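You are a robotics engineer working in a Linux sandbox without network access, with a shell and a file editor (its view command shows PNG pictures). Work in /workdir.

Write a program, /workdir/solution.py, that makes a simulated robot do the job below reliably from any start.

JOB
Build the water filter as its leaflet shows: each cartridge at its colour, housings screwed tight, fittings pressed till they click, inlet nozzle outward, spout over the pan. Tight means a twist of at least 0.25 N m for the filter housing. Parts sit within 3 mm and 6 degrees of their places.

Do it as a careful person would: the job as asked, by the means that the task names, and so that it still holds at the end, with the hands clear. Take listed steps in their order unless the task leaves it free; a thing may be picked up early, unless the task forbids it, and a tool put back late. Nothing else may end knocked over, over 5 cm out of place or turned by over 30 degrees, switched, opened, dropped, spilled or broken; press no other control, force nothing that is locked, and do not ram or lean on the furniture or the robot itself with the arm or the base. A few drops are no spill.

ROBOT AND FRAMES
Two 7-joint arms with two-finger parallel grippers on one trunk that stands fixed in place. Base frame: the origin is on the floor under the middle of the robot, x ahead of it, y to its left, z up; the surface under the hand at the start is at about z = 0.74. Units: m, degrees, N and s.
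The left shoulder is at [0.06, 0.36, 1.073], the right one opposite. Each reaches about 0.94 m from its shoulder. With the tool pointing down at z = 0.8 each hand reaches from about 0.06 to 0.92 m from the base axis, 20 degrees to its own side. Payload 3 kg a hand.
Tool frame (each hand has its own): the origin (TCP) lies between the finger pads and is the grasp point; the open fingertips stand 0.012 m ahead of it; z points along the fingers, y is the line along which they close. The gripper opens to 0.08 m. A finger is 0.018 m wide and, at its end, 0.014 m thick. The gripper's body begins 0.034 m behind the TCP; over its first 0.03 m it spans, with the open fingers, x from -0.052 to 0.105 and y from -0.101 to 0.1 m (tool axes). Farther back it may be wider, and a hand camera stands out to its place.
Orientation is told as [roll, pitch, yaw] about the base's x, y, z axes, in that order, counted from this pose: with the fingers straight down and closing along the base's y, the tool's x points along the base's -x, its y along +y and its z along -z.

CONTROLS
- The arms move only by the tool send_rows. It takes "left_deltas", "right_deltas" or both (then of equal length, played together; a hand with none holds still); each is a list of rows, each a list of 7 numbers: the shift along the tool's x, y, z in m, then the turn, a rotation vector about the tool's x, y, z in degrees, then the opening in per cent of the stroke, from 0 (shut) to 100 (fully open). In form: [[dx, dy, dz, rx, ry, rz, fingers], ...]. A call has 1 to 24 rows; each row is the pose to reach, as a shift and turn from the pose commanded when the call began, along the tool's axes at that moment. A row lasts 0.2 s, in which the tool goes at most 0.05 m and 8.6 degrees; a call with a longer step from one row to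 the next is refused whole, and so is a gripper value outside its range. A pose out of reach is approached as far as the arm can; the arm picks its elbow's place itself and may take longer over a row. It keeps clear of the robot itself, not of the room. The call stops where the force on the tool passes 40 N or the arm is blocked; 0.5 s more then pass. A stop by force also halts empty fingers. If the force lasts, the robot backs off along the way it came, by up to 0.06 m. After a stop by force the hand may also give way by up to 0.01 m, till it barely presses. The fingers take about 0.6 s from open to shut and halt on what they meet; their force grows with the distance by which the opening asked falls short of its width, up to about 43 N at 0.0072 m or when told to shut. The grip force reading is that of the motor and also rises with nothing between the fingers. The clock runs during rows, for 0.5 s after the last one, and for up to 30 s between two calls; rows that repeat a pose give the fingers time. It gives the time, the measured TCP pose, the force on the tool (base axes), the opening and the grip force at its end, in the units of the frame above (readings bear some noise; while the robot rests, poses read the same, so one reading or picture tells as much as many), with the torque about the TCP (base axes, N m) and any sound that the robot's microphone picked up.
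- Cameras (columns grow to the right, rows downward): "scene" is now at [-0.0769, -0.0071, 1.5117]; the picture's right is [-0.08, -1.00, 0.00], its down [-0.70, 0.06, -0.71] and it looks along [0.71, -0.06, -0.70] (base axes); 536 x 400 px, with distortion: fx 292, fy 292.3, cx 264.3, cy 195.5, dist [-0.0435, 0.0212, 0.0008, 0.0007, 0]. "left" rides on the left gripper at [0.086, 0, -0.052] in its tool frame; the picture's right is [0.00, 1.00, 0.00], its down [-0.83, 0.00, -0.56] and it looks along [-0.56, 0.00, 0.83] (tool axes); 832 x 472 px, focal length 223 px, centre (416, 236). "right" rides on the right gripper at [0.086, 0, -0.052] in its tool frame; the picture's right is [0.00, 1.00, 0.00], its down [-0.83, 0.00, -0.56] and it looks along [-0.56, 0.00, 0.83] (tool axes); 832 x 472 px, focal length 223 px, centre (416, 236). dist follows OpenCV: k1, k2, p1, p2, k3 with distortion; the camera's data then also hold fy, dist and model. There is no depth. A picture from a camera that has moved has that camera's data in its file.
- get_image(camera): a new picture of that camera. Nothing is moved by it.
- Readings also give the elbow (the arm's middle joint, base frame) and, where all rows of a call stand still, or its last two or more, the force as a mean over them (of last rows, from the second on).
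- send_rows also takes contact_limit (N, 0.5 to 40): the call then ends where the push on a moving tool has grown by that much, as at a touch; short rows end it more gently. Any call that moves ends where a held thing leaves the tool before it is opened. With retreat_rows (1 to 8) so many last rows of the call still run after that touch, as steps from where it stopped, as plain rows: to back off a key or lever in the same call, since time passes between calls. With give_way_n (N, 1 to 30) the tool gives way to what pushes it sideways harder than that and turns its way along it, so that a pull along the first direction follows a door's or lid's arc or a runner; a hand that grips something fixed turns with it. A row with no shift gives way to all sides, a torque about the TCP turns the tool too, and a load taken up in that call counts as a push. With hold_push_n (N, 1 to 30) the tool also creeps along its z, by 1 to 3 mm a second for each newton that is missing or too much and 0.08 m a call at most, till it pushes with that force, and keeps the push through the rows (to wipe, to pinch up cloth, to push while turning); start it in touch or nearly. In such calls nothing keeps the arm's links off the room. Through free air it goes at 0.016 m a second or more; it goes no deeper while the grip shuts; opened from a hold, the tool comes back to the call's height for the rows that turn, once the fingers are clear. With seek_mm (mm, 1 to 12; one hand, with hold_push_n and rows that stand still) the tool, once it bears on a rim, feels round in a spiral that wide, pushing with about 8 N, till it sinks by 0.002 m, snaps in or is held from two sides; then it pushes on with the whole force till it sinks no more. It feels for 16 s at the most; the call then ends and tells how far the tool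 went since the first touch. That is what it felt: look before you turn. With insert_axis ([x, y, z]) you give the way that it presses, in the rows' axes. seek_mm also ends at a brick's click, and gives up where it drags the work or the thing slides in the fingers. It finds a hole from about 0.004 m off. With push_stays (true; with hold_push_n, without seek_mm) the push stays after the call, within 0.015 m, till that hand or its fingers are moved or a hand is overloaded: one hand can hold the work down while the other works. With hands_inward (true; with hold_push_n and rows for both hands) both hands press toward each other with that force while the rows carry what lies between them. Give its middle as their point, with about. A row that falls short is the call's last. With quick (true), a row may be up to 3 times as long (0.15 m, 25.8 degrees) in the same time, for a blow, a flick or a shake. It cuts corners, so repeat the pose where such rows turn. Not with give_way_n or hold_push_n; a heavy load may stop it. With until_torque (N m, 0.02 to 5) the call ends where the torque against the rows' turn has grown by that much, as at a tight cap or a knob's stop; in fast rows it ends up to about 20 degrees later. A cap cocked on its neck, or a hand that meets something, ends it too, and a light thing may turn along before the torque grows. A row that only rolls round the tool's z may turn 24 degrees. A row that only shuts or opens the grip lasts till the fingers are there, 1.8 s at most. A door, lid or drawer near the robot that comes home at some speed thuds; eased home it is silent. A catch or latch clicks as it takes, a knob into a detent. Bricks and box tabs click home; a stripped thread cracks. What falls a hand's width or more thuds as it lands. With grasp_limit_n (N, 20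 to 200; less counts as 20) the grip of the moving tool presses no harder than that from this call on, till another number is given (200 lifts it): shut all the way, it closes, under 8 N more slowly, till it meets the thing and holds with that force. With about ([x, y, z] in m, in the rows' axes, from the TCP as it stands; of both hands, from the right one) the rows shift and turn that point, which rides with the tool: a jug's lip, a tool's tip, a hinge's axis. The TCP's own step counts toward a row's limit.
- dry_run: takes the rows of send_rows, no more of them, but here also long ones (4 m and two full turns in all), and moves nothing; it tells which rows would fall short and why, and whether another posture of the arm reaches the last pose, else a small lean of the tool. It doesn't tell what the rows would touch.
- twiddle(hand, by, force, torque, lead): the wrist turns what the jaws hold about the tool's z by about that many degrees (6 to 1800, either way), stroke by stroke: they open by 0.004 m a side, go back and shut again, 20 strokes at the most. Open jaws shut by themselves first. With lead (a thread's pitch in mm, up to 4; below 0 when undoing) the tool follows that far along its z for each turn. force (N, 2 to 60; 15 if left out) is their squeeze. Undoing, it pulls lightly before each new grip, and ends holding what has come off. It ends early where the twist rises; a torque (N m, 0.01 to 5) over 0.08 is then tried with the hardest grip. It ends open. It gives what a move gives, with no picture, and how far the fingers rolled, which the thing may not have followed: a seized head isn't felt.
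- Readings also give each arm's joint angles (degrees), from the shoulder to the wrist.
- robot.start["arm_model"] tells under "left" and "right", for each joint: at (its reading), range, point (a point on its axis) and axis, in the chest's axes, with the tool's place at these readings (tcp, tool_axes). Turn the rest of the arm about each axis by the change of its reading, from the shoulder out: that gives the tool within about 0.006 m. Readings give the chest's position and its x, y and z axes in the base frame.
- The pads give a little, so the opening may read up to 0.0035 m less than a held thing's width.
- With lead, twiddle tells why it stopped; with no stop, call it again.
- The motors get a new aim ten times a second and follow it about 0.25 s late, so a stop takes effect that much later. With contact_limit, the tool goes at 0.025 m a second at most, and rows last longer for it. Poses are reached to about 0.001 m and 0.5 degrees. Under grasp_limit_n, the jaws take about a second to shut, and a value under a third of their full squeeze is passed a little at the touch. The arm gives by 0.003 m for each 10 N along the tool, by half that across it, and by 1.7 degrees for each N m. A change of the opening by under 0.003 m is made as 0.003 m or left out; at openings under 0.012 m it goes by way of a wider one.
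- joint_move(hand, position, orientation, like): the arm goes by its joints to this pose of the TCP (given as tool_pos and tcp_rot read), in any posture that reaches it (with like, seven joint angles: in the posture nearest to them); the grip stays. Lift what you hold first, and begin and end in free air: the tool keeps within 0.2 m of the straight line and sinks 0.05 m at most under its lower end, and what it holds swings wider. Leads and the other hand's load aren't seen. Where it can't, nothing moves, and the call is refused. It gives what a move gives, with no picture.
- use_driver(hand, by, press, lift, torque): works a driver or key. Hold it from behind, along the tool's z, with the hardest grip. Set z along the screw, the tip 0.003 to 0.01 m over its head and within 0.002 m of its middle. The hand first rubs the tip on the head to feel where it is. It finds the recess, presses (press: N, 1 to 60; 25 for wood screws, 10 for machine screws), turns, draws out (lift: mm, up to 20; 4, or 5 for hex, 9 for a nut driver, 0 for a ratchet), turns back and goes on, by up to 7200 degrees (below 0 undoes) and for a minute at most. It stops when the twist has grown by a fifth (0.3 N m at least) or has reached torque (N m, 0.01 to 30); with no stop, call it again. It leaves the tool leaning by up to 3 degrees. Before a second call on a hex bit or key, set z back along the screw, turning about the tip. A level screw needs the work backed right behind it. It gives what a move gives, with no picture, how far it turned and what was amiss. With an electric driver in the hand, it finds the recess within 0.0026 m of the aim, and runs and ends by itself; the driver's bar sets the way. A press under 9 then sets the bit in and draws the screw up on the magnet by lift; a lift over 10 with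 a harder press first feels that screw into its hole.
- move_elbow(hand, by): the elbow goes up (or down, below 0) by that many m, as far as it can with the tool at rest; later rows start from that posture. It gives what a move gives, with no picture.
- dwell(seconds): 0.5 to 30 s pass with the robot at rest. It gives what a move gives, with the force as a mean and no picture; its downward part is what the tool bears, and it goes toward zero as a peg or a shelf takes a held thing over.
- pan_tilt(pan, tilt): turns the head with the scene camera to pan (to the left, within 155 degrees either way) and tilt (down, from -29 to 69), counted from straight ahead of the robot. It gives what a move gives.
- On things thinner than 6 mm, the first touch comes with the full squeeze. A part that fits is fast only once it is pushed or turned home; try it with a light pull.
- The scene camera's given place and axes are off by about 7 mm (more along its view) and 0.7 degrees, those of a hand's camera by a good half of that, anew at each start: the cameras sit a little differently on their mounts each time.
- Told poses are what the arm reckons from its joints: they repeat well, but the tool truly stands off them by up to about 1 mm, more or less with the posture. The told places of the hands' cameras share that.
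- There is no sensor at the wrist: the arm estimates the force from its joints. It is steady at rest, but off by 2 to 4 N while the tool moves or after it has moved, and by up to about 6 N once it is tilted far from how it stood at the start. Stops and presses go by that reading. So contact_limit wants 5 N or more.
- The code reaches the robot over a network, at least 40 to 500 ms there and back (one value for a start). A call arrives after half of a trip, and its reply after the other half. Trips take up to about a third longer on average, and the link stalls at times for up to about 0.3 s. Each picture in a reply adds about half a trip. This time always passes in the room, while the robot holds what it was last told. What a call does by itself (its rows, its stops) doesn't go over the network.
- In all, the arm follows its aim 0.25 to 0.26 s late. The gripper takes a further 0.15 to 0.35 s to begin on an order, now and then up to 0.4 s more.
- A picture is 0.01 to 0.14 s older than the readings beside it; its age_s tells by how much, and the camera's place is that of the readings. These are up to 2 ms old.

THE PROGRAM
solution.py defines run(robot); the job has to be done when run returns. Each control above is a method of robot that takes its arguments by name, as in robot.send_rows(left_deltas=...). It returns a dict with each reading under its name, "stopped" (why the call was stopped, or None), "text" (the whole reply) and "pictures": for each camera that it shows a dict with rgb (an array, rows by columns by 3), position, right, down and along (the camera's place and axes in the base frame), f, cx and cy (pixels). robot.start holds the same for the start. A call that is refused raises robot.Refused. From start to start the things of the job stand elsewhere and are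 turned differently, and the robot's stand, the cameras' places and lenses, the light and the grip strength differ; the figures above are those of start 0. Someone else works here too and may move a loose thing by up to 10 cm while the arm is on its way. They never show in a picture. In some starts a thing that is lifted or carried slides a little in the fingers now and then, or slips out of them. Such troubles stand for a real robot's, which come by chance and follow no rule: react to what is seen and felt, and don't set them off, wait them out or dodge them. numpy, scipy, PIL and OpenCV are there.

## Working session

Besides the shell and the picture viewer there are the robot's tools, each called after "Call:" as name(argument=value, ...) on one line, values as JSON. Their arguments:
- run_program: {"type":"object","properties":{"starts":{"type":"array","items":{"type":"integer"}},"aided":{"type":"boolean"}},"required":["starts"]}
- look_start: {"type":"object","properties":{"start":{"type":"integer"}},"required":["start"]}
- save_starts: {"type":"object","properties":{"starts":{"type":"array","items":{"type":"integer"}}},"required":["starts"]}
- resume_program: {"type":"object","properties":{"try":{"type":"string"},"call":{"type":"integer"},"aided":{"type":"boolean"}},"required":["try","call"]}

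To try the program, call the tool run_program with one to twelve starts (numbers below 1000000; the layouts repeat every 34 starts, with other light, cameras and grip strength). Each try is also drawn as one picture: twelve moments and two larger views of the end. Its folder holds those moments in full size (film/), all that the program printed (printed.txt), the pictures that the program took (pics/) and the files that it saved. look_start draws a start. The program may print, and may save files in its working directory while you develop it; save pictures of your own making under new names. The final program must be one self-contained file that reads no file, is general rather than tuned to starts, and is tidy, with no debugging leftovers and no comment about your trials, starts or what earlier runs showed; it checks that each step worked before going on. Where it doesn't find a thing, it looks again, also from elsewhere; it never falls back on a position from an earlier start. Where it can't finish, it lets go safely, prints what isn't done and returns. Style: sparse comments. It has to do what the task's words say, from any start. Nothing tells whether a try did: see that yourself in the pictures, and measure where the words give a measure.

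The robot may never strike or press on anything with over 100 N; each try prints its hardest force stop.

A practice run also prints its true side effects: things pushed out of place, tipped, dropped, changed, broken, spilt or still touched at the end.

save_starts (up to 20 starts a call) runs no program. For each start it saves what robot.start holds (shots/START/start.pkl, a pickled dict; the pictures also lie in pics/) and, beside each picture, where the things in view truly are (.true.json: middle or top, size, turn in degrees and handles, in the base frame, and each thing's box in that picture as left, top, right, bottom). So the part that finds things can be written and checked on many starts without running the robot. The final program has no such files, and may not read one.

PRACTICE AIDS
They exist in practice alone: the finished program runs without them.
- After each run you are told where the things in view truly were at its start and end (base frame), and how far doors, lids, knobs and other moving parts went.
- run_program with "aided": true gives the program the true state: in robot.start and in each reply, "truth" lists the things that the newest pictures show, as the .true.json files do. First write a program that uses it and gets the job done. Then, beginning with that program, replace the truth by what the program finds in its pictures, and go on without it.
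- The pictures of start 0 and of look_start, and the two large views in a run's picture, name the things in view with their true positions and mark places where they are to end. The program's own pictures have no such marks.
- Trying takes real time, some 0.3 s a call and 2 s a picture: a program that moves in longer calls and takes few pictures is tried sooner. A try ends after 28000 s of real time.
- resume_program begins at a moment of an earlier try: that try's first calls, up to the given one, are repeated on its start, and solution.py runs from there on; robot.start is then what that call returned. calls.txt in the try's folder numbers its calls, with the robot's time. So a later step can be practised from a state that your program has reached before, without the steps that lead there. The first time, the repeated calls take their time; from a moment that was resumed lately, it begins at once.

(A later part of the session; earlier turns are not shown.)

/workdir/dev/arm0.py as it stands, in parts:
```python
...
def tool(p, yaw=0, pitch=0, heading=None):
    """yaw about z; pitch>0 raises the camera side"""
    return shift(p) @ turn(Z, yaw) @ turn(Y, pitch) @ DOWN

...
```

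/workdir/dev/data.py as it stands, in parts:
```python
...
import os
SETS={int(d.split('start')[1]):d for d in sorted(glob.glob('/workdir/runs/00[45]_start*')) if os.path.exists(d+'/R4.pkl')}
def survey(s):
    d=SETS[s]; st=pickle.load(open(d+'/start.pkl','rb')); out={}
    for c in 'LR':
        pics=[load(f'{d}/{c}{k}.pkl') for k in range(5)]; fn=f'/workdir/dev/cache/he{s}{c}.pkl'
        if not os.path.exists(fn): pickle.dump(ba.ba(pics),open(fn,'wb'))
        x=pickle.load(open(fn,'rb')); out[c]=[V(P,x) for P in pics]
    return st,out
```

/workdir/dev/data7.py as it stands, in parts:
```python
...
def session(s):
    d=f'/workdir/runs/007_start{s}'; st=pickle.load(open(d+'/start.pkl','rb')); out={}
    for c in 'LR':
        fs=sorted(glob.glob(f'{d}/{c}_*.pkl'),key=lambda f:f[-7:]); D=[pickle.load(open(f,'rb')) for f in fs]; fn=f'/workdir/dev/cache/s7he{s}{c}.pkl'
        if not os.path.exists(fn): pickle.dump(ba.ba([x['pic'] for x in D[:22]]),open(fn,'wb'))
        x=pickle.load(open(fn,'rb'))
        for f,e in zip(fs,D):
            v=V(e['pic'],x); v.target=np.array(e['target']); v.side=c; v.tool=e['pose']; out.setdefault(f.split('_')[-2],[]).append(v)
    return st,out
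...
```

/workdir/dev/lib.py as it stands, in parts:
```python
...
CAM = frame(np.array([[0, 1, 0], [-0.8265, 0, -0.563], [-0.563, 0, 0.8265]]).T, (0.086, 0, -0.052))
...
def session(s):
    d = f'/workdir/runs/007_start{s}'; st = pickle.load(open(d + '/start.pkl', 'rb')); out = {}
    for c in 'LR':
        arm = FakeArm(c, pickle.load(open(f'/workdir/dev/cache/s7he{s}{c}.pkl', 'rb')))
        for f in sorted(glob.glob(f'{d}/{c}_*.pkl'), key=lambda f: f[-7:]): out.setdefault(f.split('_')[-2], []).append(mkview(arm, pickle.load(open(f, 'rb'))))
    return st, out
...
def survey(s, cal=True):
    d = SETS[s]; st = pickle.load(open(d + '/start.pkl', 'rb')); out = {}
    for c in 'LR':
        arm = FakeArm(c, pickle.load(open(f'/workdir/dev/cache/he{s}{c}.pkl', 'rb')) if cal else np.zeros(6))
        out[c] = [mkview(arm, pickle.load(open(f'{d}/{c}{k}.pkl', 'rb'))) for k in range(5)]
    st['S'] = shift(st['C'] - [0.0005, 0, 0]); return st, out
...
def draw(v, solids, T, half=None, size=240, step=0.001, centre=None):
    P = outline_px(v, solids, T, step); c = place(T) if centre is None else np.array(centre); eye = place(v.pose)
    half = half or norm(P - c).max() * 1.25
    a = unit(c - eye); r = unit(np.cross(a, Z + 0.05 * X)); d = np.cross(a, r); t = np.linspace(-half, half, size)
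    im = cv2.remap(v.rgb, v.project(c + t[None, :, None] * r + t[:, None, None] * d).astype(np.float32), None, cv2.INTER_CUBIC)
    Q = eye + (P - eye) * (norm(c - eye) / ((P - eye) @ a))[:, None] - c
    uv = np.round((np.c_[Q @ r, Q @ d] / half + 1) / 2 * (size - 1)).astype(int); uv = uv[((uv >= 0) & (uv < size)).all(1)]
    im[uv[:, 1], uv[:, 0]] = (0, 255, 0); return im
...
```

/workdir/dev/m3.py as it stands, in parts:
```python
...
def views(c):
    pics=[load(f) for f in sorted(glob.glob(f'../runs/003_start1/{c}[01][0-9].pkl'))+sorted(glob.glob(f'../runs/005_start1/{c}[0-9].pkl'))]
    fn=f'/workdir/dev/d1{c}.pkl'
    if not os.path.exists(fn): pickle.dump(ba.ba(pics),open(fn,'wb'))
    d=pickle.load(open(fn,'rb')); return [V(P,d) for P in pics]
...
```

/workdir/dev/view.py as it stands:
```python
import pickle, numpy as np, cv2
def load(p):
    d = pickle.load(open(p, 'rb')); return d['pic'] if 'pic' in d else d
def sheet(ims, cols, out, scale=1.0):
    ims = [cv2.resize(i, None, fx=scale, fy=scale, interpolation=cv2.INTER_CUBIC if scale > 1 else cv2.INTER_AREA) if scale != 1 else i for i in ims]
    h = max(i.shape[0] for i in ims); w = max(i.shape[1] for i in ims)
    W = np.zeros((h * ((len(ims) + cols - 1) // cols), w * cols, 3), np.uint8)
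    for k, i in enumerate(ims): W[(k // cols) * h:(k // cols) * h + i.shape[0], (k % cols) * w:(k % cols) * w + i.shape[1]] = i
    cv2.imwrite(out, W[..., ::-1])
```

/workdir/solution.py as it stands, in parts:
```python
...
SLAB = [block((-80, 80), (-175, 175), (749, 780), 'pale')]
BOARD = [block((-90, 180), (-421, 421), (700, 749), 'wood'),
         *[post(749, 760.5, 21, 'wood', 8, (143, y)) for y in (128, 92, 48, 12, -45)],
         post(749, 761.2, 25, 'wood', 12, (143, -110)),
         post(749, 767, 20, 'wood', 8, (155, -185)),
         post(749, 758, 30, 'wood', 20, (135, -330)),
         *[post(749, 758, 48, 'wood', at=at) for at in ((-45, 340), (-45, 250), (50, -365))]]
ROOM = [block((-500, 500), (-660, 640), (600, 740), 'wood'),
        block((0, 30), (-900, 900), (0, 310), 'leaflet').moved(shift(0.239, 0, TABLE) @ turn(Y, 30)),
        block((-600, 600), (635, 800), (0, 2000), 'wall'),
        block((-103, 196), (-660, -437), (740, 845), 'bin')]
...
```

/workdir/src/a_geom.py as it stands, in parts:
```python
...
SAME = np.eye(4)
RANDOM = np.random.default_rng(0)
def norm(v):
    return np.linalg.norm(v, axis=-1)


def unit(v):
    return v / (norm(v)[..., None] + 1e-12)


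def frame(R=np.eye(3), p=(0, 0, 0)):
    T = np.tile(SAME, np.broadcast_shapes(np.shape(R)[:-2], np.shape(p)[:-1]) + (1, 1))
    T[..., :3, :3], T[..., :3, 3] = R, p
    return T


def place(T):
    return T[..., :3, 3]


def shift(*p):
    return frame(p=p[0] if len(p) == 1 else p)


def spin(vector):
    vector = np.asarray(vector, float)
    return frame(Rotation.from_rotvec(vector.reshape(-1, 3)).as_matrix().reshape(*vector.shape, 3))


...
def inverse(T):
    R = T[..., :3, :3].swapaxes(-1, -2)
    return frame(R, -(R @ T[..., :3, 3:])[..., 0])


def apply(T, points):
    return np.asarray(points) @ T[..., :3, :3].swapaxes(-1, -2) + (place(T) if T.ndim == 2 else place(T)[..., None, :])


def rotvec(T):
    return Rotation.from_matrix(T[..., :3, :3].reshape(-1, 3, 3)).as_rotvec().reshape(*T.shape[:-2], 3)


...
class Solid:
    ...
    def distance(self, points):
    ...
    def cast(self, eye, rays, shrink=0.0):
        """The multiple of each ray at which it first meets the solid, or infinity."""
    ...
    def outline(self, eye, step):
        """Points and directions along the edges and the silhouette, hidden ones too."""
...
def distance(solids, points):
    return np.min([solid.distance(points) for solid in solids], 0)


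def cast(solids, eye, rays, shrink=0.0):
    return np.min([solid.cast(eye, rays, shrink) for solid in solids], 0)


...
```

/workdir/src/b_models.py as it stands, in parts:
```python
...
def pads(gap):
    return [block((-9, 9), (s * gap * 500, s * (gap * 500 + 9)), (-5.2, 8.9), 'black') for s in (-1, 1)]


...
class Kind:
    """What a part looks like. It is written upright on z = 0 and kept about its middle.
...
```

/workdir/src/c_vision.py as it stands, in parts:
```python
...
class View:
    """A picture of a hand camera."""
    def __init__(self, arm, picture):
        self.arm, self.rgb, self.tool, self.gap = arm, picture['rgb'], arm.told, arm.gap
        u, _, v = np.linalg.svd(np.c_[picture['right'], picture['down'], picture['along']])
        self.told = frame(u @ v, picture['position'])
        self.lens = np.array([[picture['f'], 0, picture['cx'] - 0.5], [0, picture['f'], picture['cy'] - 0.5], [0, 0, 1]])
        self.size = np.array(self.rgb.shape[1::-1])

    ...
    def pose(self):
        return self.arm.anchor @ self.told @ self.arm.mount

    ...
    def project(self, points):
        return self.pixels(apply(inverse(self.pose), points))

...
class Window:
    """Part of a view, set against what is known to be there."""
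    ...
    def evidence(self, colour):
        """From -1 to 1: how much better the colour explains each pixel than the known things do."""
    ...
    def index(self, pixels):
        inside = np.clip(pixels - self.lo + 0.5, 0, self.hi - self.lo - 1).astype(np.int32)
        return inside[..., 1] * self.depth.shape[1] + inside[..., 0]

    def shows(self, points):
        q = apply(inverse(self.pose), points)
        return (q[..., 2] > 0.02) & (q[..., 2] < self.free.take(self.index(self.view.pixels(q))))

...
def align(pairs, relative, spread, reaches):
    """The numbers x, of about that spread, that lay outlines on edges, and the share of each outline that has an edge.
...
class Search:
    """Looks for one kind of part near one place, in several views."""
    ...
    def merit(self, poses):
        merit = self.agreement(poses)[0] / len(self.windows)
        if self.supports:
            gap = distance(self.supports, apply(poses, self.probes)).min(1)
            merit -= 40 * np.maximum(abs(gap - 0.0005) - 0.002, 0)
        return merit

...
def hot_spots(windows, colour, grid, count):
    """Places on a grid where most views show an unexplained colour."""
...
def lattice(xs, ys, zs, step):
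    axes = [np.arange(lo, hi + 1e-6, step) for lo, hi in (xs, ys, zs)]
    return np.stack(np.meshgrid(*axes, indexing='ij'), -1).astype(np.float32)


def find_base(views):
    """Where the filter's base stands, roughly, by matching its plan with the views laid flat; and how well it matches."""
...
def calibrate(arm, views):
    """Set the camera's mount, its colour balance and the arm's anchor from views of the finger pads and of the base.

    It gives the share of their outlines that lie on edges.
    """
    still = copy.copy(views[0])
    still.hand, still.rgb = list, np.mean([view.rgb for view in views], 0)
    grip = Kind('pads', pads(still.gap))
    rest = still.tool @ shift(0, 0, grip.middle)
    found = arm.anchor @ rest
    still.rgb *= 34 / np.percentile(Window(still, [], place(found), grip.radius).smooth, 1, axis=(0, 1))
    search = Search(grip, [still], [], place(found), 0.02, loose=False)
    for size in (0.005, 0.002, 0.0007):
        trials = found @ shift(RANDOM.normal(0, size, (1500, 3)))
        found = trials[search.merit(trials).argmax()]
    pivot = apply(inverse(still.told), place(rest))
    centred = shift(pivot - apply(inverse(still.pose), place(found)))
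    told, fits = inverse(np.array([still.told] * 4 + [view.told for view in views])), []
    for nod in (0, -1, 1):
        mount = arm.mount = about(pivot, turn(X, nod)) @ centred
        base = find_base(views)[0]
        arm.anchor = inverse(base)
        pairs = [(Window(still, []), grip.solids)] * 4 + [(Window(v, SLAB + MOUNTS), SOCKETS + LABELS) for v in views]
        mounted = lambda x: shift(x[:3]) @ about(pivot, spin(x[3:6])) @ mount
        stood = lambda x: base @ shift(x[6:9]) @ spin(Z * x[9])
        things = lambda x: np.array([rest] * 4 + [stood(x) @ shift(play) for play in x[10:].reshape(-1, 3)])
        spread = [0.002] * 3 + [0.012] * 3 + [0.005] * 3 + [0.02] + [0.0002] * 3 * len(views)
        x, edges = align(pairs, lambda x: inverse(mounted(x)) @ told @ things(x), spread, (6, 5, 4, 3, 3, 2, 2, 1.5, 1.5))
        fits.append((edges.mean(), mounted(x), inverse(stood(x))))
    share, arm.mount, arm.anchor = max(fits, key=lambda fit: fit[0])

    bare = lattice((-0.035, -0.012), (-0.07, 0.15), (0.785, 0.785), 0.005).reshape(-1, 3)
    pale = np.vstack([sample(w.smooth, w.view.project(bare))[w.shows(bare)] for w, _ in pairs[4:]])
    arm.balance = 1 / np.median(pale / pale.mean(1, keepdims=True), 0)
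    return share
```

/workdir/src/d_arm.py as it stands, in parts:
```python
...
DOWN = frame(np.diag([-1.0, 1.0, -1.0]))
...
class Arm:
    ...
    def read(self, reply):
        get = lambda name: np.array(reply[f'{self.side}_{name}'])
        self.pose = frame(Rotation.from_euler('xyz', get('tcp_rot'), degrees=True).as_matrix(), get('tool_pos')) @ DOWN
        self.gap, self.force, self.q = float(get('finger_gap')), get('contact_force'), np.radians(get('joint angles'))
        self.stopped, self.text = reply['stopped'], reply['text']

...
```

View /tmp/a.png

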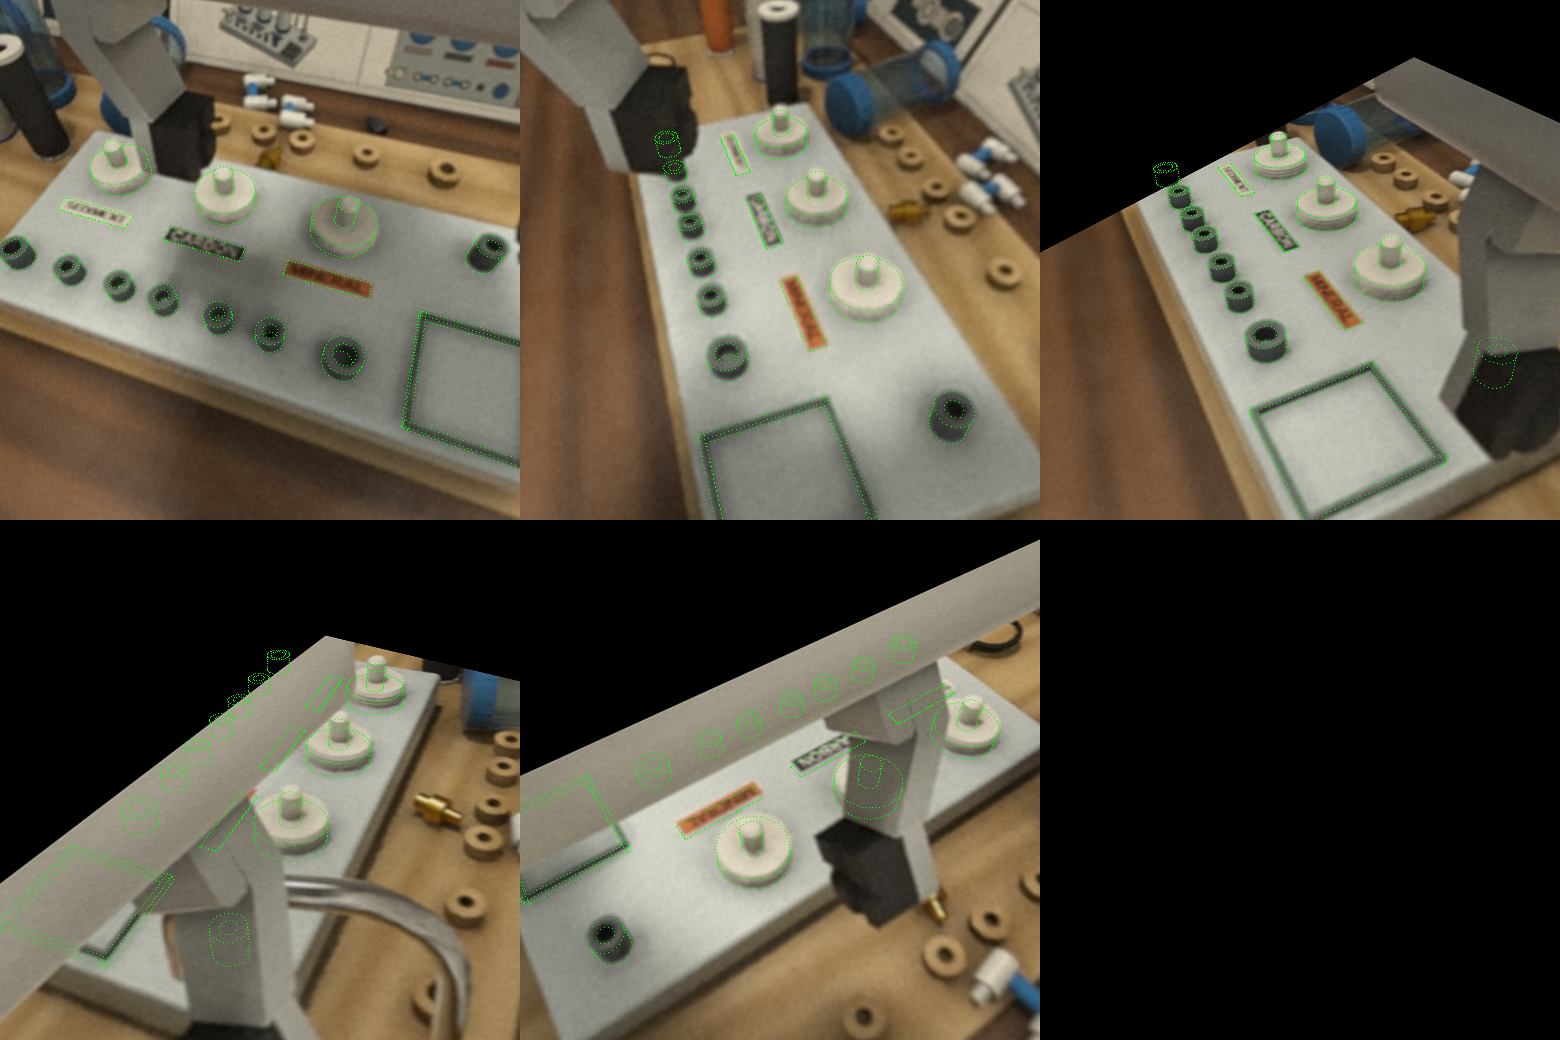

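```bash
cd /workdir && cat > /tmp/t.py <<'E'
import sys; sys.path.insert(0,'/workdir/dev')
from lib import *
st,V=survey(2); vs=V['R']
print(pickle.load(open('/workdir/dev/cache/he2R.pkl','rb'))*1e3)
ims=[draw(v,SOCKETS+LABELS+MOUNTS,st['S'],0.17,400,0.002,centre=place(st['S'])+(0,0,0.78)) for v in vs]
ims.append(draw(vs[0],pads(0.08),vs[0].tool,0.06,400))
sheet(ims,3,'/tmp/a.png')
for k in range(5):
    d=pickle.load(open(f'/workdir/runs/004_start2/R{k}.pkl','rb')); print(d.keys(), d['pic'].get('age_s'), d['pic']['position'])
E
python /tmp/t.py; cat runs/004_start2/calls.txt | tail -22 | cut -c1-150
```

```text
[-3.696  8.774 -4.069  8.243 -6.166 -0.093  0.     0.     0.     0.   ]
dict_keys(['pic', 'truth', 'text']) 0.033 [ 0.486 -0.057  0.998]
dict_keys(['pic', 'truth', 'text']) 0.029 [ 0.568 -0.228  1.018]
dict_keys(['pic', 'truth', 'text']) 0.025 [ 0.505 -0.285  0.999]
dict_keys(['pic', 'truth', 'text']) 0.046 [ 0.79  -0.336  1.04 ]
dict_keys(['pic', 'truth', 'text']) 0.029 [ 0.82  -0.126  1.05 ]
14 20.3 s get_image
15 22.2 s send_rows
16 23.4 s dwell
17 23.6 s get_image
18 26.8 s send_rows
19 30.0 s send_rows
20 33.0 s send_rows
21 34.1 s dwell
22 34.3 s get_image
23 36.8 s send_rows
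24 38.0 s dwell
25 38.2 s get_image
26 40.6 s send_rows
27 41.8 s dwell
28 42.0 s get_image
29 45.0 s send_rows
30 48.1 s send_rows
31 49.3 s dwell
32 49.5 s get_image
33 51.3 s send_rows
34 52.5 s dwell
35 52.6 s get_image
```

View /tmp/a.png

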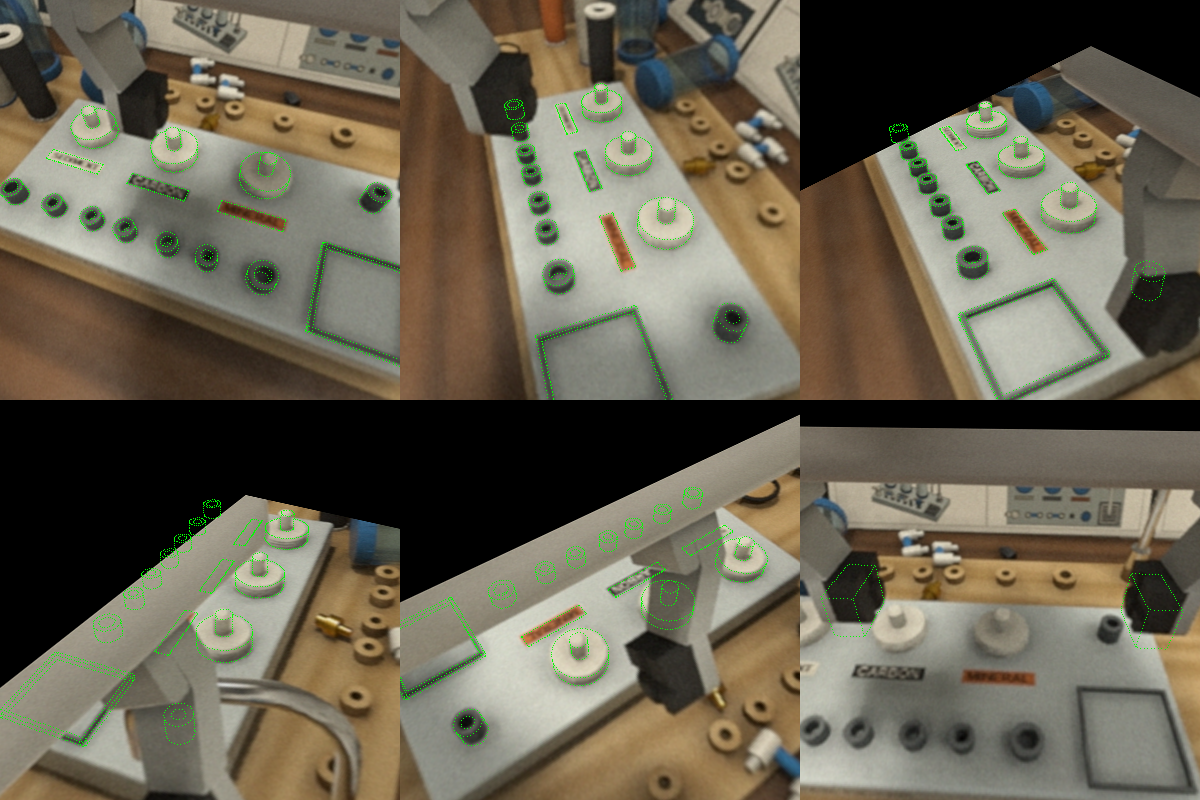

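```bash
cd /workdir && cat > /tmp/t.py <<'E'
import sys; sys.path.insert(0,'/workdir/dev')
from lib import *
for s in range(20):
    r=pickle.load(open(f'/workdir/shots/{s}/start.pkl','rb')); out=[]
    for side in ('left','right'):
        T=frame(Rotation.from_euler('xyz', r[side+'_tcp_rot'], degrees=True).as_matrix(), r[side+'_tool_pos']) @ DOWN
        P=r['pictures'][side]; C=frame(np.c_[P['right'],P['down'],P['along']],P['position']); R=inverse(T)@C
        out+= [(place(R)*1e3).round(1), np.degrees(rotvec(R@inverse(CAM))).round(2), P['f'],P['cx'],P['cy'],P.get('dist'), np.round(r[side+'_tool_pos'],2)]
    print(s,*out)
E
python /tmp/t.py
```

```text
0 [ 86.2   0.3 -52.6] [ 0.13  0.01 -0.06] 223.4 416.0 236.0 None [0.52 0.1  1.04] [ 86.   -1.1 -51.3] [ 0.1   0.   -0.04] 223.4 416.0 236.0 None [ 0.51 -0.36  1.11]
1 [ 86.1   0.3 -52.2] [-0.1   0.07  0.05] 223.4 416.0 236.0 None [0.48 0.22 1.02] [ 87.2  -0.8 -51.8] [-0.13  0.1   0.06] 223.4 416.0 236.0 None [ 0.48 -0.24  1.09]
2 [ 86.4   0.2 -52.4] [-0.1   0.04 -0.03] 223.4 416.0 236.0 None [0.64 0.22 1.05] [ 87.8  -1.2 -50.3] [-0.1   0.07 -0.06] 223.4 416.0 236.0 None [ 0.61 -0.28  1.02]
3 [ 86.7   0.1 -52.4] [ 0.   -0.02 -0.02] 223.4 416.0 236.0 None [0.53 0.13 1.1 ] [ 85.5  -0.3 -51.3] [-0.03 -0.07 -0.03] 223.4 416.0 236.0 None [ 0.5  -0.29  1.08]
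4 [ 86.6  -0.5 -52.5] [-0.01  0.08  0.05] 223.4 416.0 236.0 None [0.47 0.23 1.07] [ 85.8   0.7 -51.7] [ 0.05  0.08 -0.  ] 223.4 416.0 236.0 None [ 0.48 -0.22  1.1 ]
5 [ 86.1   0.5 -52.5] [-0.02  0.12  0.06] 223.4 416.0 236.0 None [0.52 0.15 1.05] [ 87.6  -0.4 -51.5] [-0.06  0.14  0.03] 223.4 416.0 236.0 None [ 0.47 -0.23  1.06]
6 [ 87.   -0.3 -52.2] [0.03 0.07 0.02] 223.4 416.0 236.0 None [0.61 0.1  1.07] [ 85.4   0.6 -51.6] [0.03 0.1  0.06] 223.4 416.0 236.0 None [ 0.52 -0.42  1.1 ]
7 [ 85.9  -0.2 -52.4] [ 0.12  0.01 -0.03] 223.4 416.0 236.0 None [0.58 0.32 1.09] [ 87.3   0.3 -51.5] [ 0.04  0.05 -0.04] 223.4 416.0 236.0 None [ 0.59 -0.1   1.07]
8 [ 85.8  -0.4 -52.3] [-0.06  0.17  0.11] 223.4 416.0 236.0 None [0.55 0.2  1.08] [ 87.6   0.3 -51.3] [-0.06  0.2   0.1 ] 223.4 416.0 236.0 None [ 0.56 -0.29  1.05]
9 [ 86.6   0.4 -52.2] [ 0.09  0.16 -0.09] 223.4 416.0 236.0 None [0.58 0.25 1.08] [ 86.2  -0.6 -51.5] [ 0.11  0.14 -0.04] 223.4 416.0 236.0 None [ 0.46 -0.26  1.  ]
10 [ 86.4   0.5 -52.4] [-0.08  0.01 -0.  ] 223.4 416.0 236.0 None [0.5  0.2  1.06] [ 86.9  -0.9 -51.4] [-0.06 -0.01 -0.05] 223.4 416.0 236.0 None [ 0.55 -0.34  1.1 ]
11 [ 86.6   0.4 -52.7] [-0.1  0.   0. ] 223.4 416.0 236.0 None [0.61 0.27 1.02] [ 85.5  -0.7 -51.6] [-0.11  0.03  0.06] 223.4 416.0 236.0 None [ 0.52 -0.24  1.1 ]
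12 [ 86.2  -0.1 -52.2] [-0.03  0.1  -0.07] 223.4 416.0 236.0 None [0.66 0.21 1.1 ] [ 87.2  -0.  -51.2] [-0.03  0.09  0.01] 223.4 416.0 236.0 None [ 0.56 -0.27  1.05]
13 [ 86.1  -0.4 -51.9] [-0.03 -0.02  0.08] 223.4 416.0 236.0 None [0.63 0.23 1.01] [ 87.3   0.7 -51.7] [-0.    0.04  0.04] 223.4 416.0 236.0 None [ 0.52 -0.27  1.02]
14 [ 86.9   0.1 -52.2] [ 0.08  0.06 -0.11] 223.4 416.0 236.0 None [0.67 0.2  1.08] [ 85.3  -0.5 -51.3] [ 0.07  0.04 -0.09] 223.4 416.0 236.0 None [ 0.5  -0.34  1.03]
15 [ 86.5   0.4 -52.3] [ 0.04  0.07 -0.09] 223.4 416.0 236.0 None [0.52 0.25 1.02] [ 86.4  -0.8 -51.4] [ 0.04  0.01 -0.07] 223.4 416.0 236.0 None [ 0.53 -0.16  1.04]
16 [ 86.2  -0.4 -52.4] [0.   0.03 0.02] 223.4 416.0 236.0 None [0.65 0.18 1.08] [ 86.9   0.9 -51.4] [-0.03 -0.   -0.06] 223.4 416.0 236.0 None [ 0.45 -0.32  1.06]
17 [ 87.2   0.1 -52.3] [ 0.02 -0.14  0.04] 223.4 416.0 236.0 None [0.52 0.36 1.03] [ 85.6   0.5 -51.6] [-0.   -0.12  0.01] 223.4 416.0 236.0 None [ 0.48 -0.18  1.  ]
18 [ 86.2   0.8 -52.3] [0.04 0.01 0.13] 223.4 416.0 236.0 None [0.48 0.19 1.07] [ 86.1  -1.3 -51.2] [-0.04  0.04  0.11] 223.4 416.0 236.0 None [ 0.66 -0.18  1.  ]
19 [ 85.8   0.2 -52.5] [-0.05  0.1   0.06] 223.4 416.0 236.0 None [0.58 0.19 1.03] [ 87.5  -0.2 -51.4] [-0.06  0.1   0.01] 223.4 416.0 236.0 None [ 0.62 -0.28  1.05]
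```

```bash
cd /workdir && cat > /tmp/t.py <<'E'
import sys; sys.path.insert(0,'/workdir/dev')
from lib import *
for s in (3,4,8):
    st,D=session(s); vs=[v for l in D.values() for v in l]
    for c in 'LR':
        R=np.array([inverse(v.tool)@v.told for v in vs if v.arm.side==c]); W=np.array([v.told@inverse(v.tool@CAM) for v in vs if v.arm.side==c])
        dp=np.array([place(v.told)-place(v.tool@CAM) for v in vs if v.arm.side==c])
        print(s,c,len(R),'tool frame',(place(R).mean(0)*1e3).round(1),(place(R).std(0)*1e3).round(2),np.degrees(rotvec(R@inverse(CAM))).std(0).round(2),'world',(dp.mean(0)*1e3).round(1),(dp.std(0)*1e3).round(2),np.degrees(rotvec(W)).mean(0).round(2),np.degrees(rotvec(W)).std(0).round(2))
E
python /tmp/t.py
```

```text
3 L 30 tool frame [ 86.5  -0.1 -52.4] [0.3  0.32 0.16] [0.06 0.05 0.04] world [-0.6  0.1  0.3] [0.31 0.29 0.17] [ 0.01 -0.06 -0.02] [0.05 0.03 0.03]
3 R 29 tool frame [ 86.4  -0.3 -51.4] [0.53 0.6  0.27] [0.05 0.05 0.05] world [ 0.9 -0.1 -0.5] [0.33 0.29 0.2 ] [-0.01 -0.07 -0.02] [0.04 0.04 0.04]
4 L 25 tool frame [ 86.5  -0.2 -52.3] [0.3  0.3  0.22] [0.04 0.04 0.03] world [-0.5 -0.3  0.2] [0.26 0.33 0.15] [-0.02  0.03  0.  ] [0.05 0.04 0.04]
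4 R 33 tool frame [ 86.4   0.  -51.6] [0.6  0.64 0.3 ] [0.05 0.04 0.03] world [ 0.6  0.6 -0.5] [0.29 0.27 0.17] [-0.06  0.01 -0.  ] [0.03 0.04 0.04]
8 L 30 tool frame [ 86.2  -0.1 -52.3] [0.44 0.44 0.21] [0.08 0.09 0.06] world [ 0.4 -0.2  0.4] [0.26 0.28 0.19] [ 0.07  0.12 -0.08] [0.05 0.03 0.03]
8 R 30 tool frame [ 86.6   0.3 -51.7] [0.82 0.84 0.45] [0.11 0.1  0.06] world [-1.2  0.3 -0.6] [0.3  0.29 0.17] [ 0.08  0.13 -0.08] [0.04 0.03 0.04]
```

```bash
cd /workdir && cat > /tmp/t.py <<'E'
import sys; sys.path.insert(0,'/workdir/dev')
from lib import *
for s in (3,4,8):
  for mode in (0,1):
    st,D=session(s)
    for c in 'LR':
        vs=[v for v in D['base'] if v.arm.side==c]; allv=[v for l in D.values() for v in l if v.arm.side==c]; arm=vs[0].arm; arm.mount=SAME
        if mode:
            for v in allv: v.told=v.tool@CAM
        e=calibrate(arm,vs)
        res=[]
        for v in allv:
            w=Window(v,SLAB+MOUNTS); cam=inverse(v.pose)
            if w.shows(np.array([place(s_.pose) for s_ in SOCKETS])+Z*0.01).sum()<7: continue
            x,ed=align([(w,SOCKETS+LABELS)],lambda x:(cam@shift(x))[None],[0.003]*3,(4,3,2,1.5))
            if ed.mean()>0.5: res.append(x*1e3)
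        res=np.array(res)
        print(s,c,'tool' if mode else 'cam ','e %.3f'%e,((place(inverse(arm.anchor))-place(st['S']))*1e3).round(1),len(res),res.mean(0).round(2),res.std(0).round(2),(place(arm.mount)*1e3).round(1))
E
python /tmp/t.py
```

```text
3 L cam  e 0.735 [-0.4  0.2 -0.2] 14 [-0.16  0.21 -0.09] [0.23 0.41 0.46] [-4.1  0.2  0.4]
3 R cam  e 0.728 [ 1.9  0.6 -0.1] 14 [-0.23 -0.08 -0.27] [0.39 0.6  0.63] [-5.   2.3  6.2]
3 L tool e 0.731 [-0.2  0.1 -0.7] 14 [-0.22  0.12  0.09] [0.28 0.27 0.47] [-4.5  0.1  0.2]
3 R tool e 0.752 [0.7 0.8 0.3] 14 [-0.33  0.05 -0.32] [0.45 0.88 0.65] [-4.9  2.4  6.2]
4 L cam  e 0.674 [-0.8 -1.  -1. ] 11 [0.07 0.23 0.2 ] [0.25 0.44 0.65] [-1.4 -1.8 -2.4]
4 R cam  e 0.751 [-0.9  1.2 -1.2] 13 [ 0.1   0.42 -0.02] [0.53 0.9  0.55] [-0.6  0.1  5.7]
4 L tool e 0.680 [-0.3 -0.5 -0.9] 10 [ 0.   -0.04  0.1 ] [0.13 0.3  0.3 ] [-1.4 -1.1 -2.8]
4 R tool e 0.760 [-1.   0.6 -1.3] 13 [-0.19  0.46 -0.12] [0.45 0.92 0.31] [-1.5 -0.3  6.1]
8 L cam  e 0.713 [ 0.1 -0.   0.1] 10 [-0.19 -0.11 -0.44] [0.41 0.46 0.56] [-2.  -4.7  4.2]
8 R cam  e 0.701 [-1.5  0.1 -1.3] 12 [ 0.17 -0.15  0.49] [0.52 0.74 0.62] [ 4.2 -1.2  1.5]
8 L tool e 0.732 [-0.2 -0.1 -0.1] 10 [-0.13 -0.05 -0.35] [0.22 0.29 0.46] [-1.7 -4.9  3.9]
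8 R tool e 0.733 [-0.2 -0.2 -0.8] 12 [-0.26  0.23 -0.09] [0.49 0.63 0.49] [ 5.  -1.1  1.7]
```

```bash
cd /workdir && python - <<'E'
p='src/c_vision.py'; s=open(p).read()
s=s.replace("""        u, _, v = np.linalg.svd(np.c_[picture['right'], picture['down'], picture['along']])
        self.told = frame(u @ v, picture['position'])
""","")
s=s.replace("return self.arm.anchor @ self.told @ self.arm.mount","return self.arm.anchor @ self.tool @ self.arm.mount")
a=s.index("    still = copy.copy(views[0])"); b=s.index("    bare = lattice(")
s=s[:a]+'''    still = copy.copy(views[0])
    still.hand, still.rgb = list, np.mean([view.rgb for view in views], 0)
    grip = Kind('pads', pads(still.gap))
    rest = still.tool @ shift(0, 0, grip.middle)
    found = arm.anchor @ rest
    still.rgb *= 34 / np.percentile(Window(still, [], place(found), grip.radius).smooth, 1, axis=(0, 1))
    search = Search(grip, [still], [], place(found), 0.02, loose=False)
    for size in (0.005, 0.002, 0.0007):
        trials = found @ shift(RANDOM.normal(0, size, (1500, 3)))
        found = trials[search.merit(trials).argmax()]
    mount = arm.mount = shift(0, 0, grip.middle) @ inverse(found) @ still.pose

    base = find_base(views)[0]
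    arm.anchor = inverse(base)
    pairs = [(Window(still, []), grip.solids)] * 4 + [(Window(v, SLAB + MOUNTS), SOCKETS + LABELS) for v in views]
    tools = inverse(np.array([window.view.tool for window, _ in pairs]))
    mounted = lambda x: shift(x[:3]) @ spin(x[3:6]) @ mount
    stood = lambda x: base @ shift(x[6:9]) @ spin(Z * x[9])
    things = lambda x: np.array([rest] * 4 + [stood(x) @ shift(play) for play in x[10:].reshape(-1, 3)])
    spread = [0.002] * 3 + [0.012] * 3 + [0.005] * 3 + [0.02] + [0.0002] * 3 * len(views)
    x, edges = align(pairs, lambda x: inverse(mounted(x)) @ tools @ things(x), spread, (6, 5, 4, 3, 3, 2, 2, 1.5, 1.5))
    arm.mount, arm.anchor = mounted(x), inverse(stood(x))

'''+s[b:].replace("return share","return edges.mean()")
open(p,'w').write(s)
E
cat > dev/lib.py <<'E'
import glob, pickle, os, time, sys
for _f in sorted(glob.glob('/workdir/src/[a-z]_*.py')): exec(compile(open(_f).read(), _f, 'exec'))
from view import sheet, load
np.set_printoptions(precision=3, suppress=True, linewidth=200)
CAM = frame(np.array([[0, 1, 0], [-0.8265, 0, -0.563], [-0.563, 0, 0.8265]]).T, (0.086, 0, -0.052))
class FakeArm:
    def __init__(s, side): s.side = side; s.mount = CAM; s.anchor = SAME; s.gap = 0.08; s.balance = np.ones(3)
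def campose(P):
    u, _, v = np.linalg.svd(np.c_[P['right'], P['down'], P['along']]); return frame(u @ v, P['position'])
def toolpose(r, side): return frame(Rotation.from_euler('xyz', r[side + '_tcp_rot'], degrees=True).as_matrix(), r[side + '_tool_pos']) @ DOWN
def mkview(arm, d, fix=SAME):
    arm.gap = d.get('gap', 0.08); arm.told = d['pose'] if 'pose' in d else fix @ campose(d['pic']) @ inverse(CAM)
    v = View(arm, d['pic']); v.target = d.get('target'); return v
def cal(arm, views, key):
    f = f'/workdir/dev/cache/cal{key}.pkl'
    if not os.path.exists(f):
        e = calibrate(arm, views); pickle.dump((arm.mount, arm.anchor, arm.balance, e), open(f, 'wb'))
    arm.mount, arm.anchor, arm.balance, arm.e = pickle.load(open(f, 'rb'))
def session(s):
    d = f'/workdir/runs/007_start{s}'; st = pickle.load(open(d + '/start.pkl', 'rb')); out = {}
    for c in 'LR':
        arm = FakeArm(c)
        for f in sorted(glob.glob(f'{d}/{c}_*.pkl'), key=lambda f: f[-7:]): out.setdefault(f.split('_')[-2], []).append(mkview(arm, pickle.load(open(f, 'rb'))))
        cal(arm, [v for v in out['base'] if v.arm is arm], f's{s}{c}')
    for t in st['truth']: t['p'] = np.array(t['centre']) - place(st['S'])
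    return st, out
SETS = {int(d.split('start')[1]): d for d in sorted(glob.glob('/workdir/runs/00[45]_start*')) if os.path.exists(d + '/R4.pkl')}
def survey(s):
    d = SETS[s]; st = pickle.load(open(d + '/start.pkl', 'rb')); out = []; r = pickle.load(open(f'/workdir/shots/{s}/start.pkl', 'rb'))
    for c, side in zip('LR', ('left', 'right')):
        arm = FakeArm(c); fix = toolpose(r, side) @ CAM @ inverse(campose(r['pictures'][side]))
        vs = [mkview(arm, pickle.load(open(f'{d}/{c}{k}.pkl', 'rb')), fix) for k in range(5)]; cal(arm, vs, f'{s}{c}'); out += vs
    st['S'] = shift(st['C'] - [0.0005, 0, 0])
    for t in st['truth']: t['p'] = np.array(t['centre']) - place(st['S'])
    return st, out
def outline_px(v, solids, T, step=0.001):
    eye = apply(inverse(T), place(v.pose)); P = np.vstack([s.outline(eye, step)[0] for s in solids])
    ok = (cast(solids, eye, P - eye, 1e-4) > 0.999) & (distance(solids, P) > -1e-4); P = apply(T, P[ok]); return P[apply(inverse(v.pose), P)[:, 2] > 0.01]
def draw(v, solids, T, half=None, size=240, step=0.001, centre=None):
    P = outline_px(v, solids, T, step); c = place(T) if centre is None else np.array(centre); eye = place(v.pose)
    half = half or (norm(P - c).max() * 1.25 if len(P) else 0.03)
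    a = unit(c - eye); r = unit(np.cross(a, Z + 0.05 * X)); d = np.cross(a, r); t = np.linspace(-half, half, size)
    im = cv2.remap(v.rgb, v.project(c + t[None, :, None] * r + t[:, None, None] * d).astype(np.float32), None, cv2.INTER_CUBIC)
    Q = eye + (P - eye) * (norm(c - eye) / ((P - eye) @ a))[:, None] - c
    uv = np.round((np.c_[Q @ r, Q @ d] / half + 1) / 2 * (size - 1)).astype(int); uv = uv[((uv >= 0) & (uv < size)).all(1)]
    im[uv[:, 1], uv[:, 0]] = (0, 255, 0); return im
def overlay(v, items, step=0.002):
    im = v.rgb.copy()
    for solids, T in items:
        uv = np.round(v.project(outline_px(v, solids, T, step))).astype(int); uv = uv[((uv >= 0) & (uv < v.size)).all(1)]; im[uv[:, 1], uv[:, 0]] = (0, 255, 0)
    return im
def label(im, text):
    im = np.ascontiguousarray(im)
    for k, t in enumerate(text.split('\n')):
        cv2.putText(im, t, (2, 11 + 12 * k), 0, 0.38, (0, 0, 0), 3); cv2.putText(im, t, (2, 11 + 12 * k), 0, 0.38, (255, 255, 0), 1)
    return im
E
rm dev/cache/cal*; cat > /tmp/t.py <<'E'
import sys; sys.path.insert(0,'/workdir/dev')
from lib import *
for s in SETS:
    st,V=survey(s)
    for v in V[0],V[5]: print(s,v.arm.side,((place(inverse(v.arm.anchor))-place(st['S']))*1e3).round(1),'%.2f'%v.arm.e,end=' | ')
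    print()
for s in (3,4,8): session(s)
# start pictures only
for s in range(20):
    r=pickle.load(open(f'/workdir/shots/{s}/start.pkl','rb')); vs=[]
    for side in ('left','right'):
        vs.append(mkview(FakeArm(side),{'pic':r['pictures'][side],'pose':toolpose(r,side)}))
    t=time.time(); b,m=find_base(vs); print(s,place(b).round(3),np.degrees(rotvec(b)[2]).round(),round(m,2),round(time.time()-t,1),end=' | ')
E
python /tmp/t.py
```

```text
2 L [1.2 0.5 0.1] 0.70 | 2 R [ 1.9 -0.1 -1.3] 0.57 | 
3 L [ 0.8  0.1 -0.8] 0.69 | 3 R [1.8 0.4 0.3] 0.71 | 
0 L [ 0.6  0.5 -0.5] 0.62 | 0 R [ 1.2 -0.  -0.3] 0.69 | 
1 L [ 1.1 -0.5  0.8] 0.67 | 1 R [ 1.7  1.2 -0.5] 0.70 | 
10 L [2.2 0.4 0.2] 0.67 | 10 R [ 1.6 -0.4 -0.9] 0.66 | 
14 L [ 0.8  0.6 -0.3] 0.69 | 14 R [ 1.5  0.1 -0.5] 0.69 | 
15 L [ 1.  -0.3 -0. ] 0.69 | 15 R [ 1.4 -0.4  0.1] 0.71 | 
4 L [ 0.9 -0.4 -0.1] 0.63 | 4 R [ 0.4  0.8 -1.3] 0.73 | 
5 L [ 1.4 -0.3 -0.3] 0.72 | 5 R [ 1.4  0.  -0.2] 0.64 | 
8 L [ 1.5  0.5 -0.1] 0.68 | 8 R [ 1.1  0.1 -0.2] 0.70 | 
0 [ 0.672 -0.098  0.   ] 0.0 0.84 0.6 | 1 [ 0.626 -0.008  0.   ] 0.0 0.83 0.5 | 2 [ 0.624 -0.002  0.   ] 0.0 0.83 0.5 | 3 [ 0.622 -0.002  0.   ] 0.0 0.81 0.5 | 4 [0.626 0.046 0.   ] 0.0 0.82 0.5 | 5 [ 0.628 -0.052  0.   ] 0.0 0.81 0.5 | 6 [ 0.678 -0.104  0.   ] 0.0 0.84 0.6 | 7 [0.628 0.094 0.   ] 0.0 0.77 0.6 | 8 [ 0.628 -0.06   0.   ] 0.0 0.85 0.6 | 9 [ 0.628 -0.006  0.   ] -2.0 0.71 0.6 | 10 [ 0.624 -0.052  0.   ] 0.0 0.84 0.6 | 11 [0.626 0.04  0.   ] 0.0 0.8 0.6 | 12 [ 0.624 -0.006  0.   ] 0.0 0.8 0.6 | 13 [ 0.632 -0.006  0.   ] 0.0 0.73 0.6 | 14 [ 0.626 -0.058  0.   ] 0.0 0.82 0.6 | 15 [0.624 0.14  0.   ] 0.0 0.79 0.6 | 16 [ 0.63 -0.06  0.  ] 0.0 0.75 0.6 | 17 [0.624 0.148 0.   ] 0.0 0.74 0.6 | 18 [0.624 0.096 0.   ] 0.0 0.83 0.6 | 19 [ 0.674 -0.004  0.   ] 0.0 0.8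 0.6 | 
```

```bash
cd /workdir && cat > dev/inv.py <<'E'
import sys; sys.path.insert(0,'/workdir/dev')
from lib import *
FIXED=ROOM+BOARD+SLAB+SOCKETS+MOUNTS+LABELS
ORDER=[(CARTRIDGES[2],'orange',1),(CARTRIDGES[1],'black',1),(CARTRIDGES[0],'blue',1),(HOUSING,'blue',3),(RING,'black',3),(PAN,'black',1),(KNOB,'blue',1),(GRID,'metal',1),(ELBOW,'white',1),(LINK,'white',2),(SIEVE,'red',1),(VALVE,'brass',1),(STOPPER,'black',1),(COLLAR,'metal',1),(SPOUT,'metal',1)]
s=int(sys.argv[1]); st,V=survey(s)
known=list(FIXED); t=time.time()
W=[Window(v,known) for v in V]; print('windows',time.time()-t)
grid=lattice((-0.3,0.26),(-0.5,0.5),(0.744,0.88),0.004)
ims=[]
for col in ('orange','black','blue','metal','white','red','brass'):
    t=time.time(); sp=hot_spots(W,col,grid,30); print(col,len(sp),'%.1fs'%(time.time()-t),(sp*1e3).round().astype(int).tolist())
for t in st['truth']: print(t['name'],(t['p']*1e3).round(),t['tilt'])
for col in ('black','blue','metal','white','red','brass'):
    ims.append(np.dstack([((W[9].evidence(col)+1)*127).astype(np.uint8)]*3))
sheet(ims,2,'/tmp/a.png')
E
python dev/inv.py 0
```

```text
windows 0.4169731140136719
orange 29 0.9s [[-4, 396, 796], [-4, 364, 840], [-4, 356, 880], [-12, 320, 824], [0, -344, 752], [-300, -128, 820], [144, 48, 756], [0, -340, 780], [140, 128, 756], [144, 12, 756], [-36, 284, 836], [84, -424, 744], [140, -116, 756], [136, 100, 756], [68, -424, 744], [140, -36, 756], [-68, 372, 840], [-292, -60, 816], [136, -100, 756], [-60, 364, 872], [-72, 384, 824], [28, 432, 872], [-48, -352, 876], [-104, 216, 864], [-40, 228, 752], [-28, 240, 752], [-100, 460, 788], [-44, 372, 860], [36, -176, 752]]
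black 30 0.6s [[164, 292, 784], [-68, -308, 756], [96, 412, 788], [200, 272, 744], [124, 420, 788], [-64, -336, 760], [12, 252, 760], [168, 272, 760], [148, 192, 792], [20, 244, 816], [160, 192, 760], [124, 184, 804], [136, 212, 756], [16, -220, 760], [-248, -44, 880], [64, 380, 768], [-228, -148, 880], [-228, -128, 880], [-280, -76, 848], [-300, -116, 816], [-232, -112, 880], [-248, -140, 864], [-300, -88, 820], [-296, -224, 840], [-300, -228, 840], [-296, -220, 840], [-292, -220, 840], [-296, -224, 836], [-296, -228, 836], [-296, -228, 840]]
blue 30 0.6s [[124, 292, 796], [168, -388, 760], [132, 172, 860], [144, 400, 800], [224, 268, 752], [136, 428, 760], [216, 244, 796], [24, 320, 844], [16, 340, 840], [160, -84, 760], [192, -132, 752], [204, -500, 816], [20, -336, 880], [184, -452, 856], [128, 164, 760], [16, 364, 880], [40, -456, 880], [12, -364, 880], [32, -408, 868], [28, 376, 824], [180, -500, 880], [148, 236, 832], [260, 264, 772], [164, -364, 880], [52, 428, 744], [48, 428, 744], [84, -408, 848], [252, -144, 768], [136, 216, 760], [244, 212, 744]]
metal 30 0.6s [[180, 284, 760], [16, 244, 804], [88, 404, 776], [116, 420, 768], [24, 248, 840], [168, -132, 760], [-64, -316, 760], [8, 324, 780], [160, -64, 760], [144, 196, 788], [172, -100, 760], [196, -288, 756], [204, -140, 748], [124, 180, 808], [184, -260, 768], [-148, -136, 744], [140, 212, 756], [40, 384, 756], [-140, -164, 744], [16, -220, 760], [32, 384, 792], [0, 36, 784], [140, -320, 768], [116, 284, 760], [-296, 256, 840], [-296, 252, 844], [-292, 256, 844], [-292, 252, 844], [-300, 268, 840], [-300, 264, 840]]
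white 30 0.6s [[168, -132, 760], [160, -64, 760], [172, -100, 760], [8, 324, 780], [4, 252, 848], [204, -140, 752], [180, -292, 760], [196, -288, 752], [24, 244, 844], [-72, -304, 772], [-148, -136, 744], [256, 0, 788], [248, 128, 772], [260, 160, 800], [60, 384, 788], [260, -204, 784], [248, -252, 776], [248, -292, 772], [-140, -164, 748], [248, -416, 772], [260, 96, 872], [88, 400, 776], [260, -40, 856], [160, 296, 772], [260, 476, 792], [252, -56, 880], [248, -480, 768], [232, -244, 856], [240, -200, 812], [260, 184, 876]]
red 10 0.6s [[0, -344, 768], [-300, -120, 824], [-300, -140, 804], [168, -300, 760], [8, 360, 880], [140, 128, 756], [140, 128, 752], [144, 12, 756], [144, 48, 756], [-12, 348, 880]]
brass 26 0.6s [[116, -120, 756], [24, -500, 856], [28, -448, 848], [12, -432, 848], [72, -472, 880], [72, -500, 880], [-16, -488, 856], [-28, -460, 872], [0, -480, 880], [-8, -352, 880], [-60, -412, 880], [-48, -452, 852], [136, -436, 880], [132, -456, 880], [144, 12, 756], [144, 92, 756], [140, -440, 840], [144, 48, 756], [120, -440, 836], [144, 128, 756], [-36, 232, 752], [140, -36, 756], [152, -380, 872], [132, -492, 844], [56, -348, 752], [-300, -124, 820]]
sealing ring [-44. 340. 760.] 0
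sediment cartridge [ 17. 328. 796.] 0
sealing ring [-44. 250. 760.] 0
carbon cartridge [ 16. 249. 796.] 0
sealing ring [  50. -365.  760.] 0
mineral cartridge [  8. 399. 796.] 0
inlet sieve [  -0. -345.  762.] 0
drip pan [ -74. -322.  758.] 0
drip grid [-147. -140.  752.] 0
spout collar [ 135. -330.  762.] 0
filter housing [ 90. 401. 776.] 90
filter housing [172. 276. 775.] 88
filter housing [137. 189. 809.] 0
link tube [168. -80. 756.] 90
link tube [ 186. -137.  752.] 90
inlet elbow [ 184. -280.  762.] 131
```

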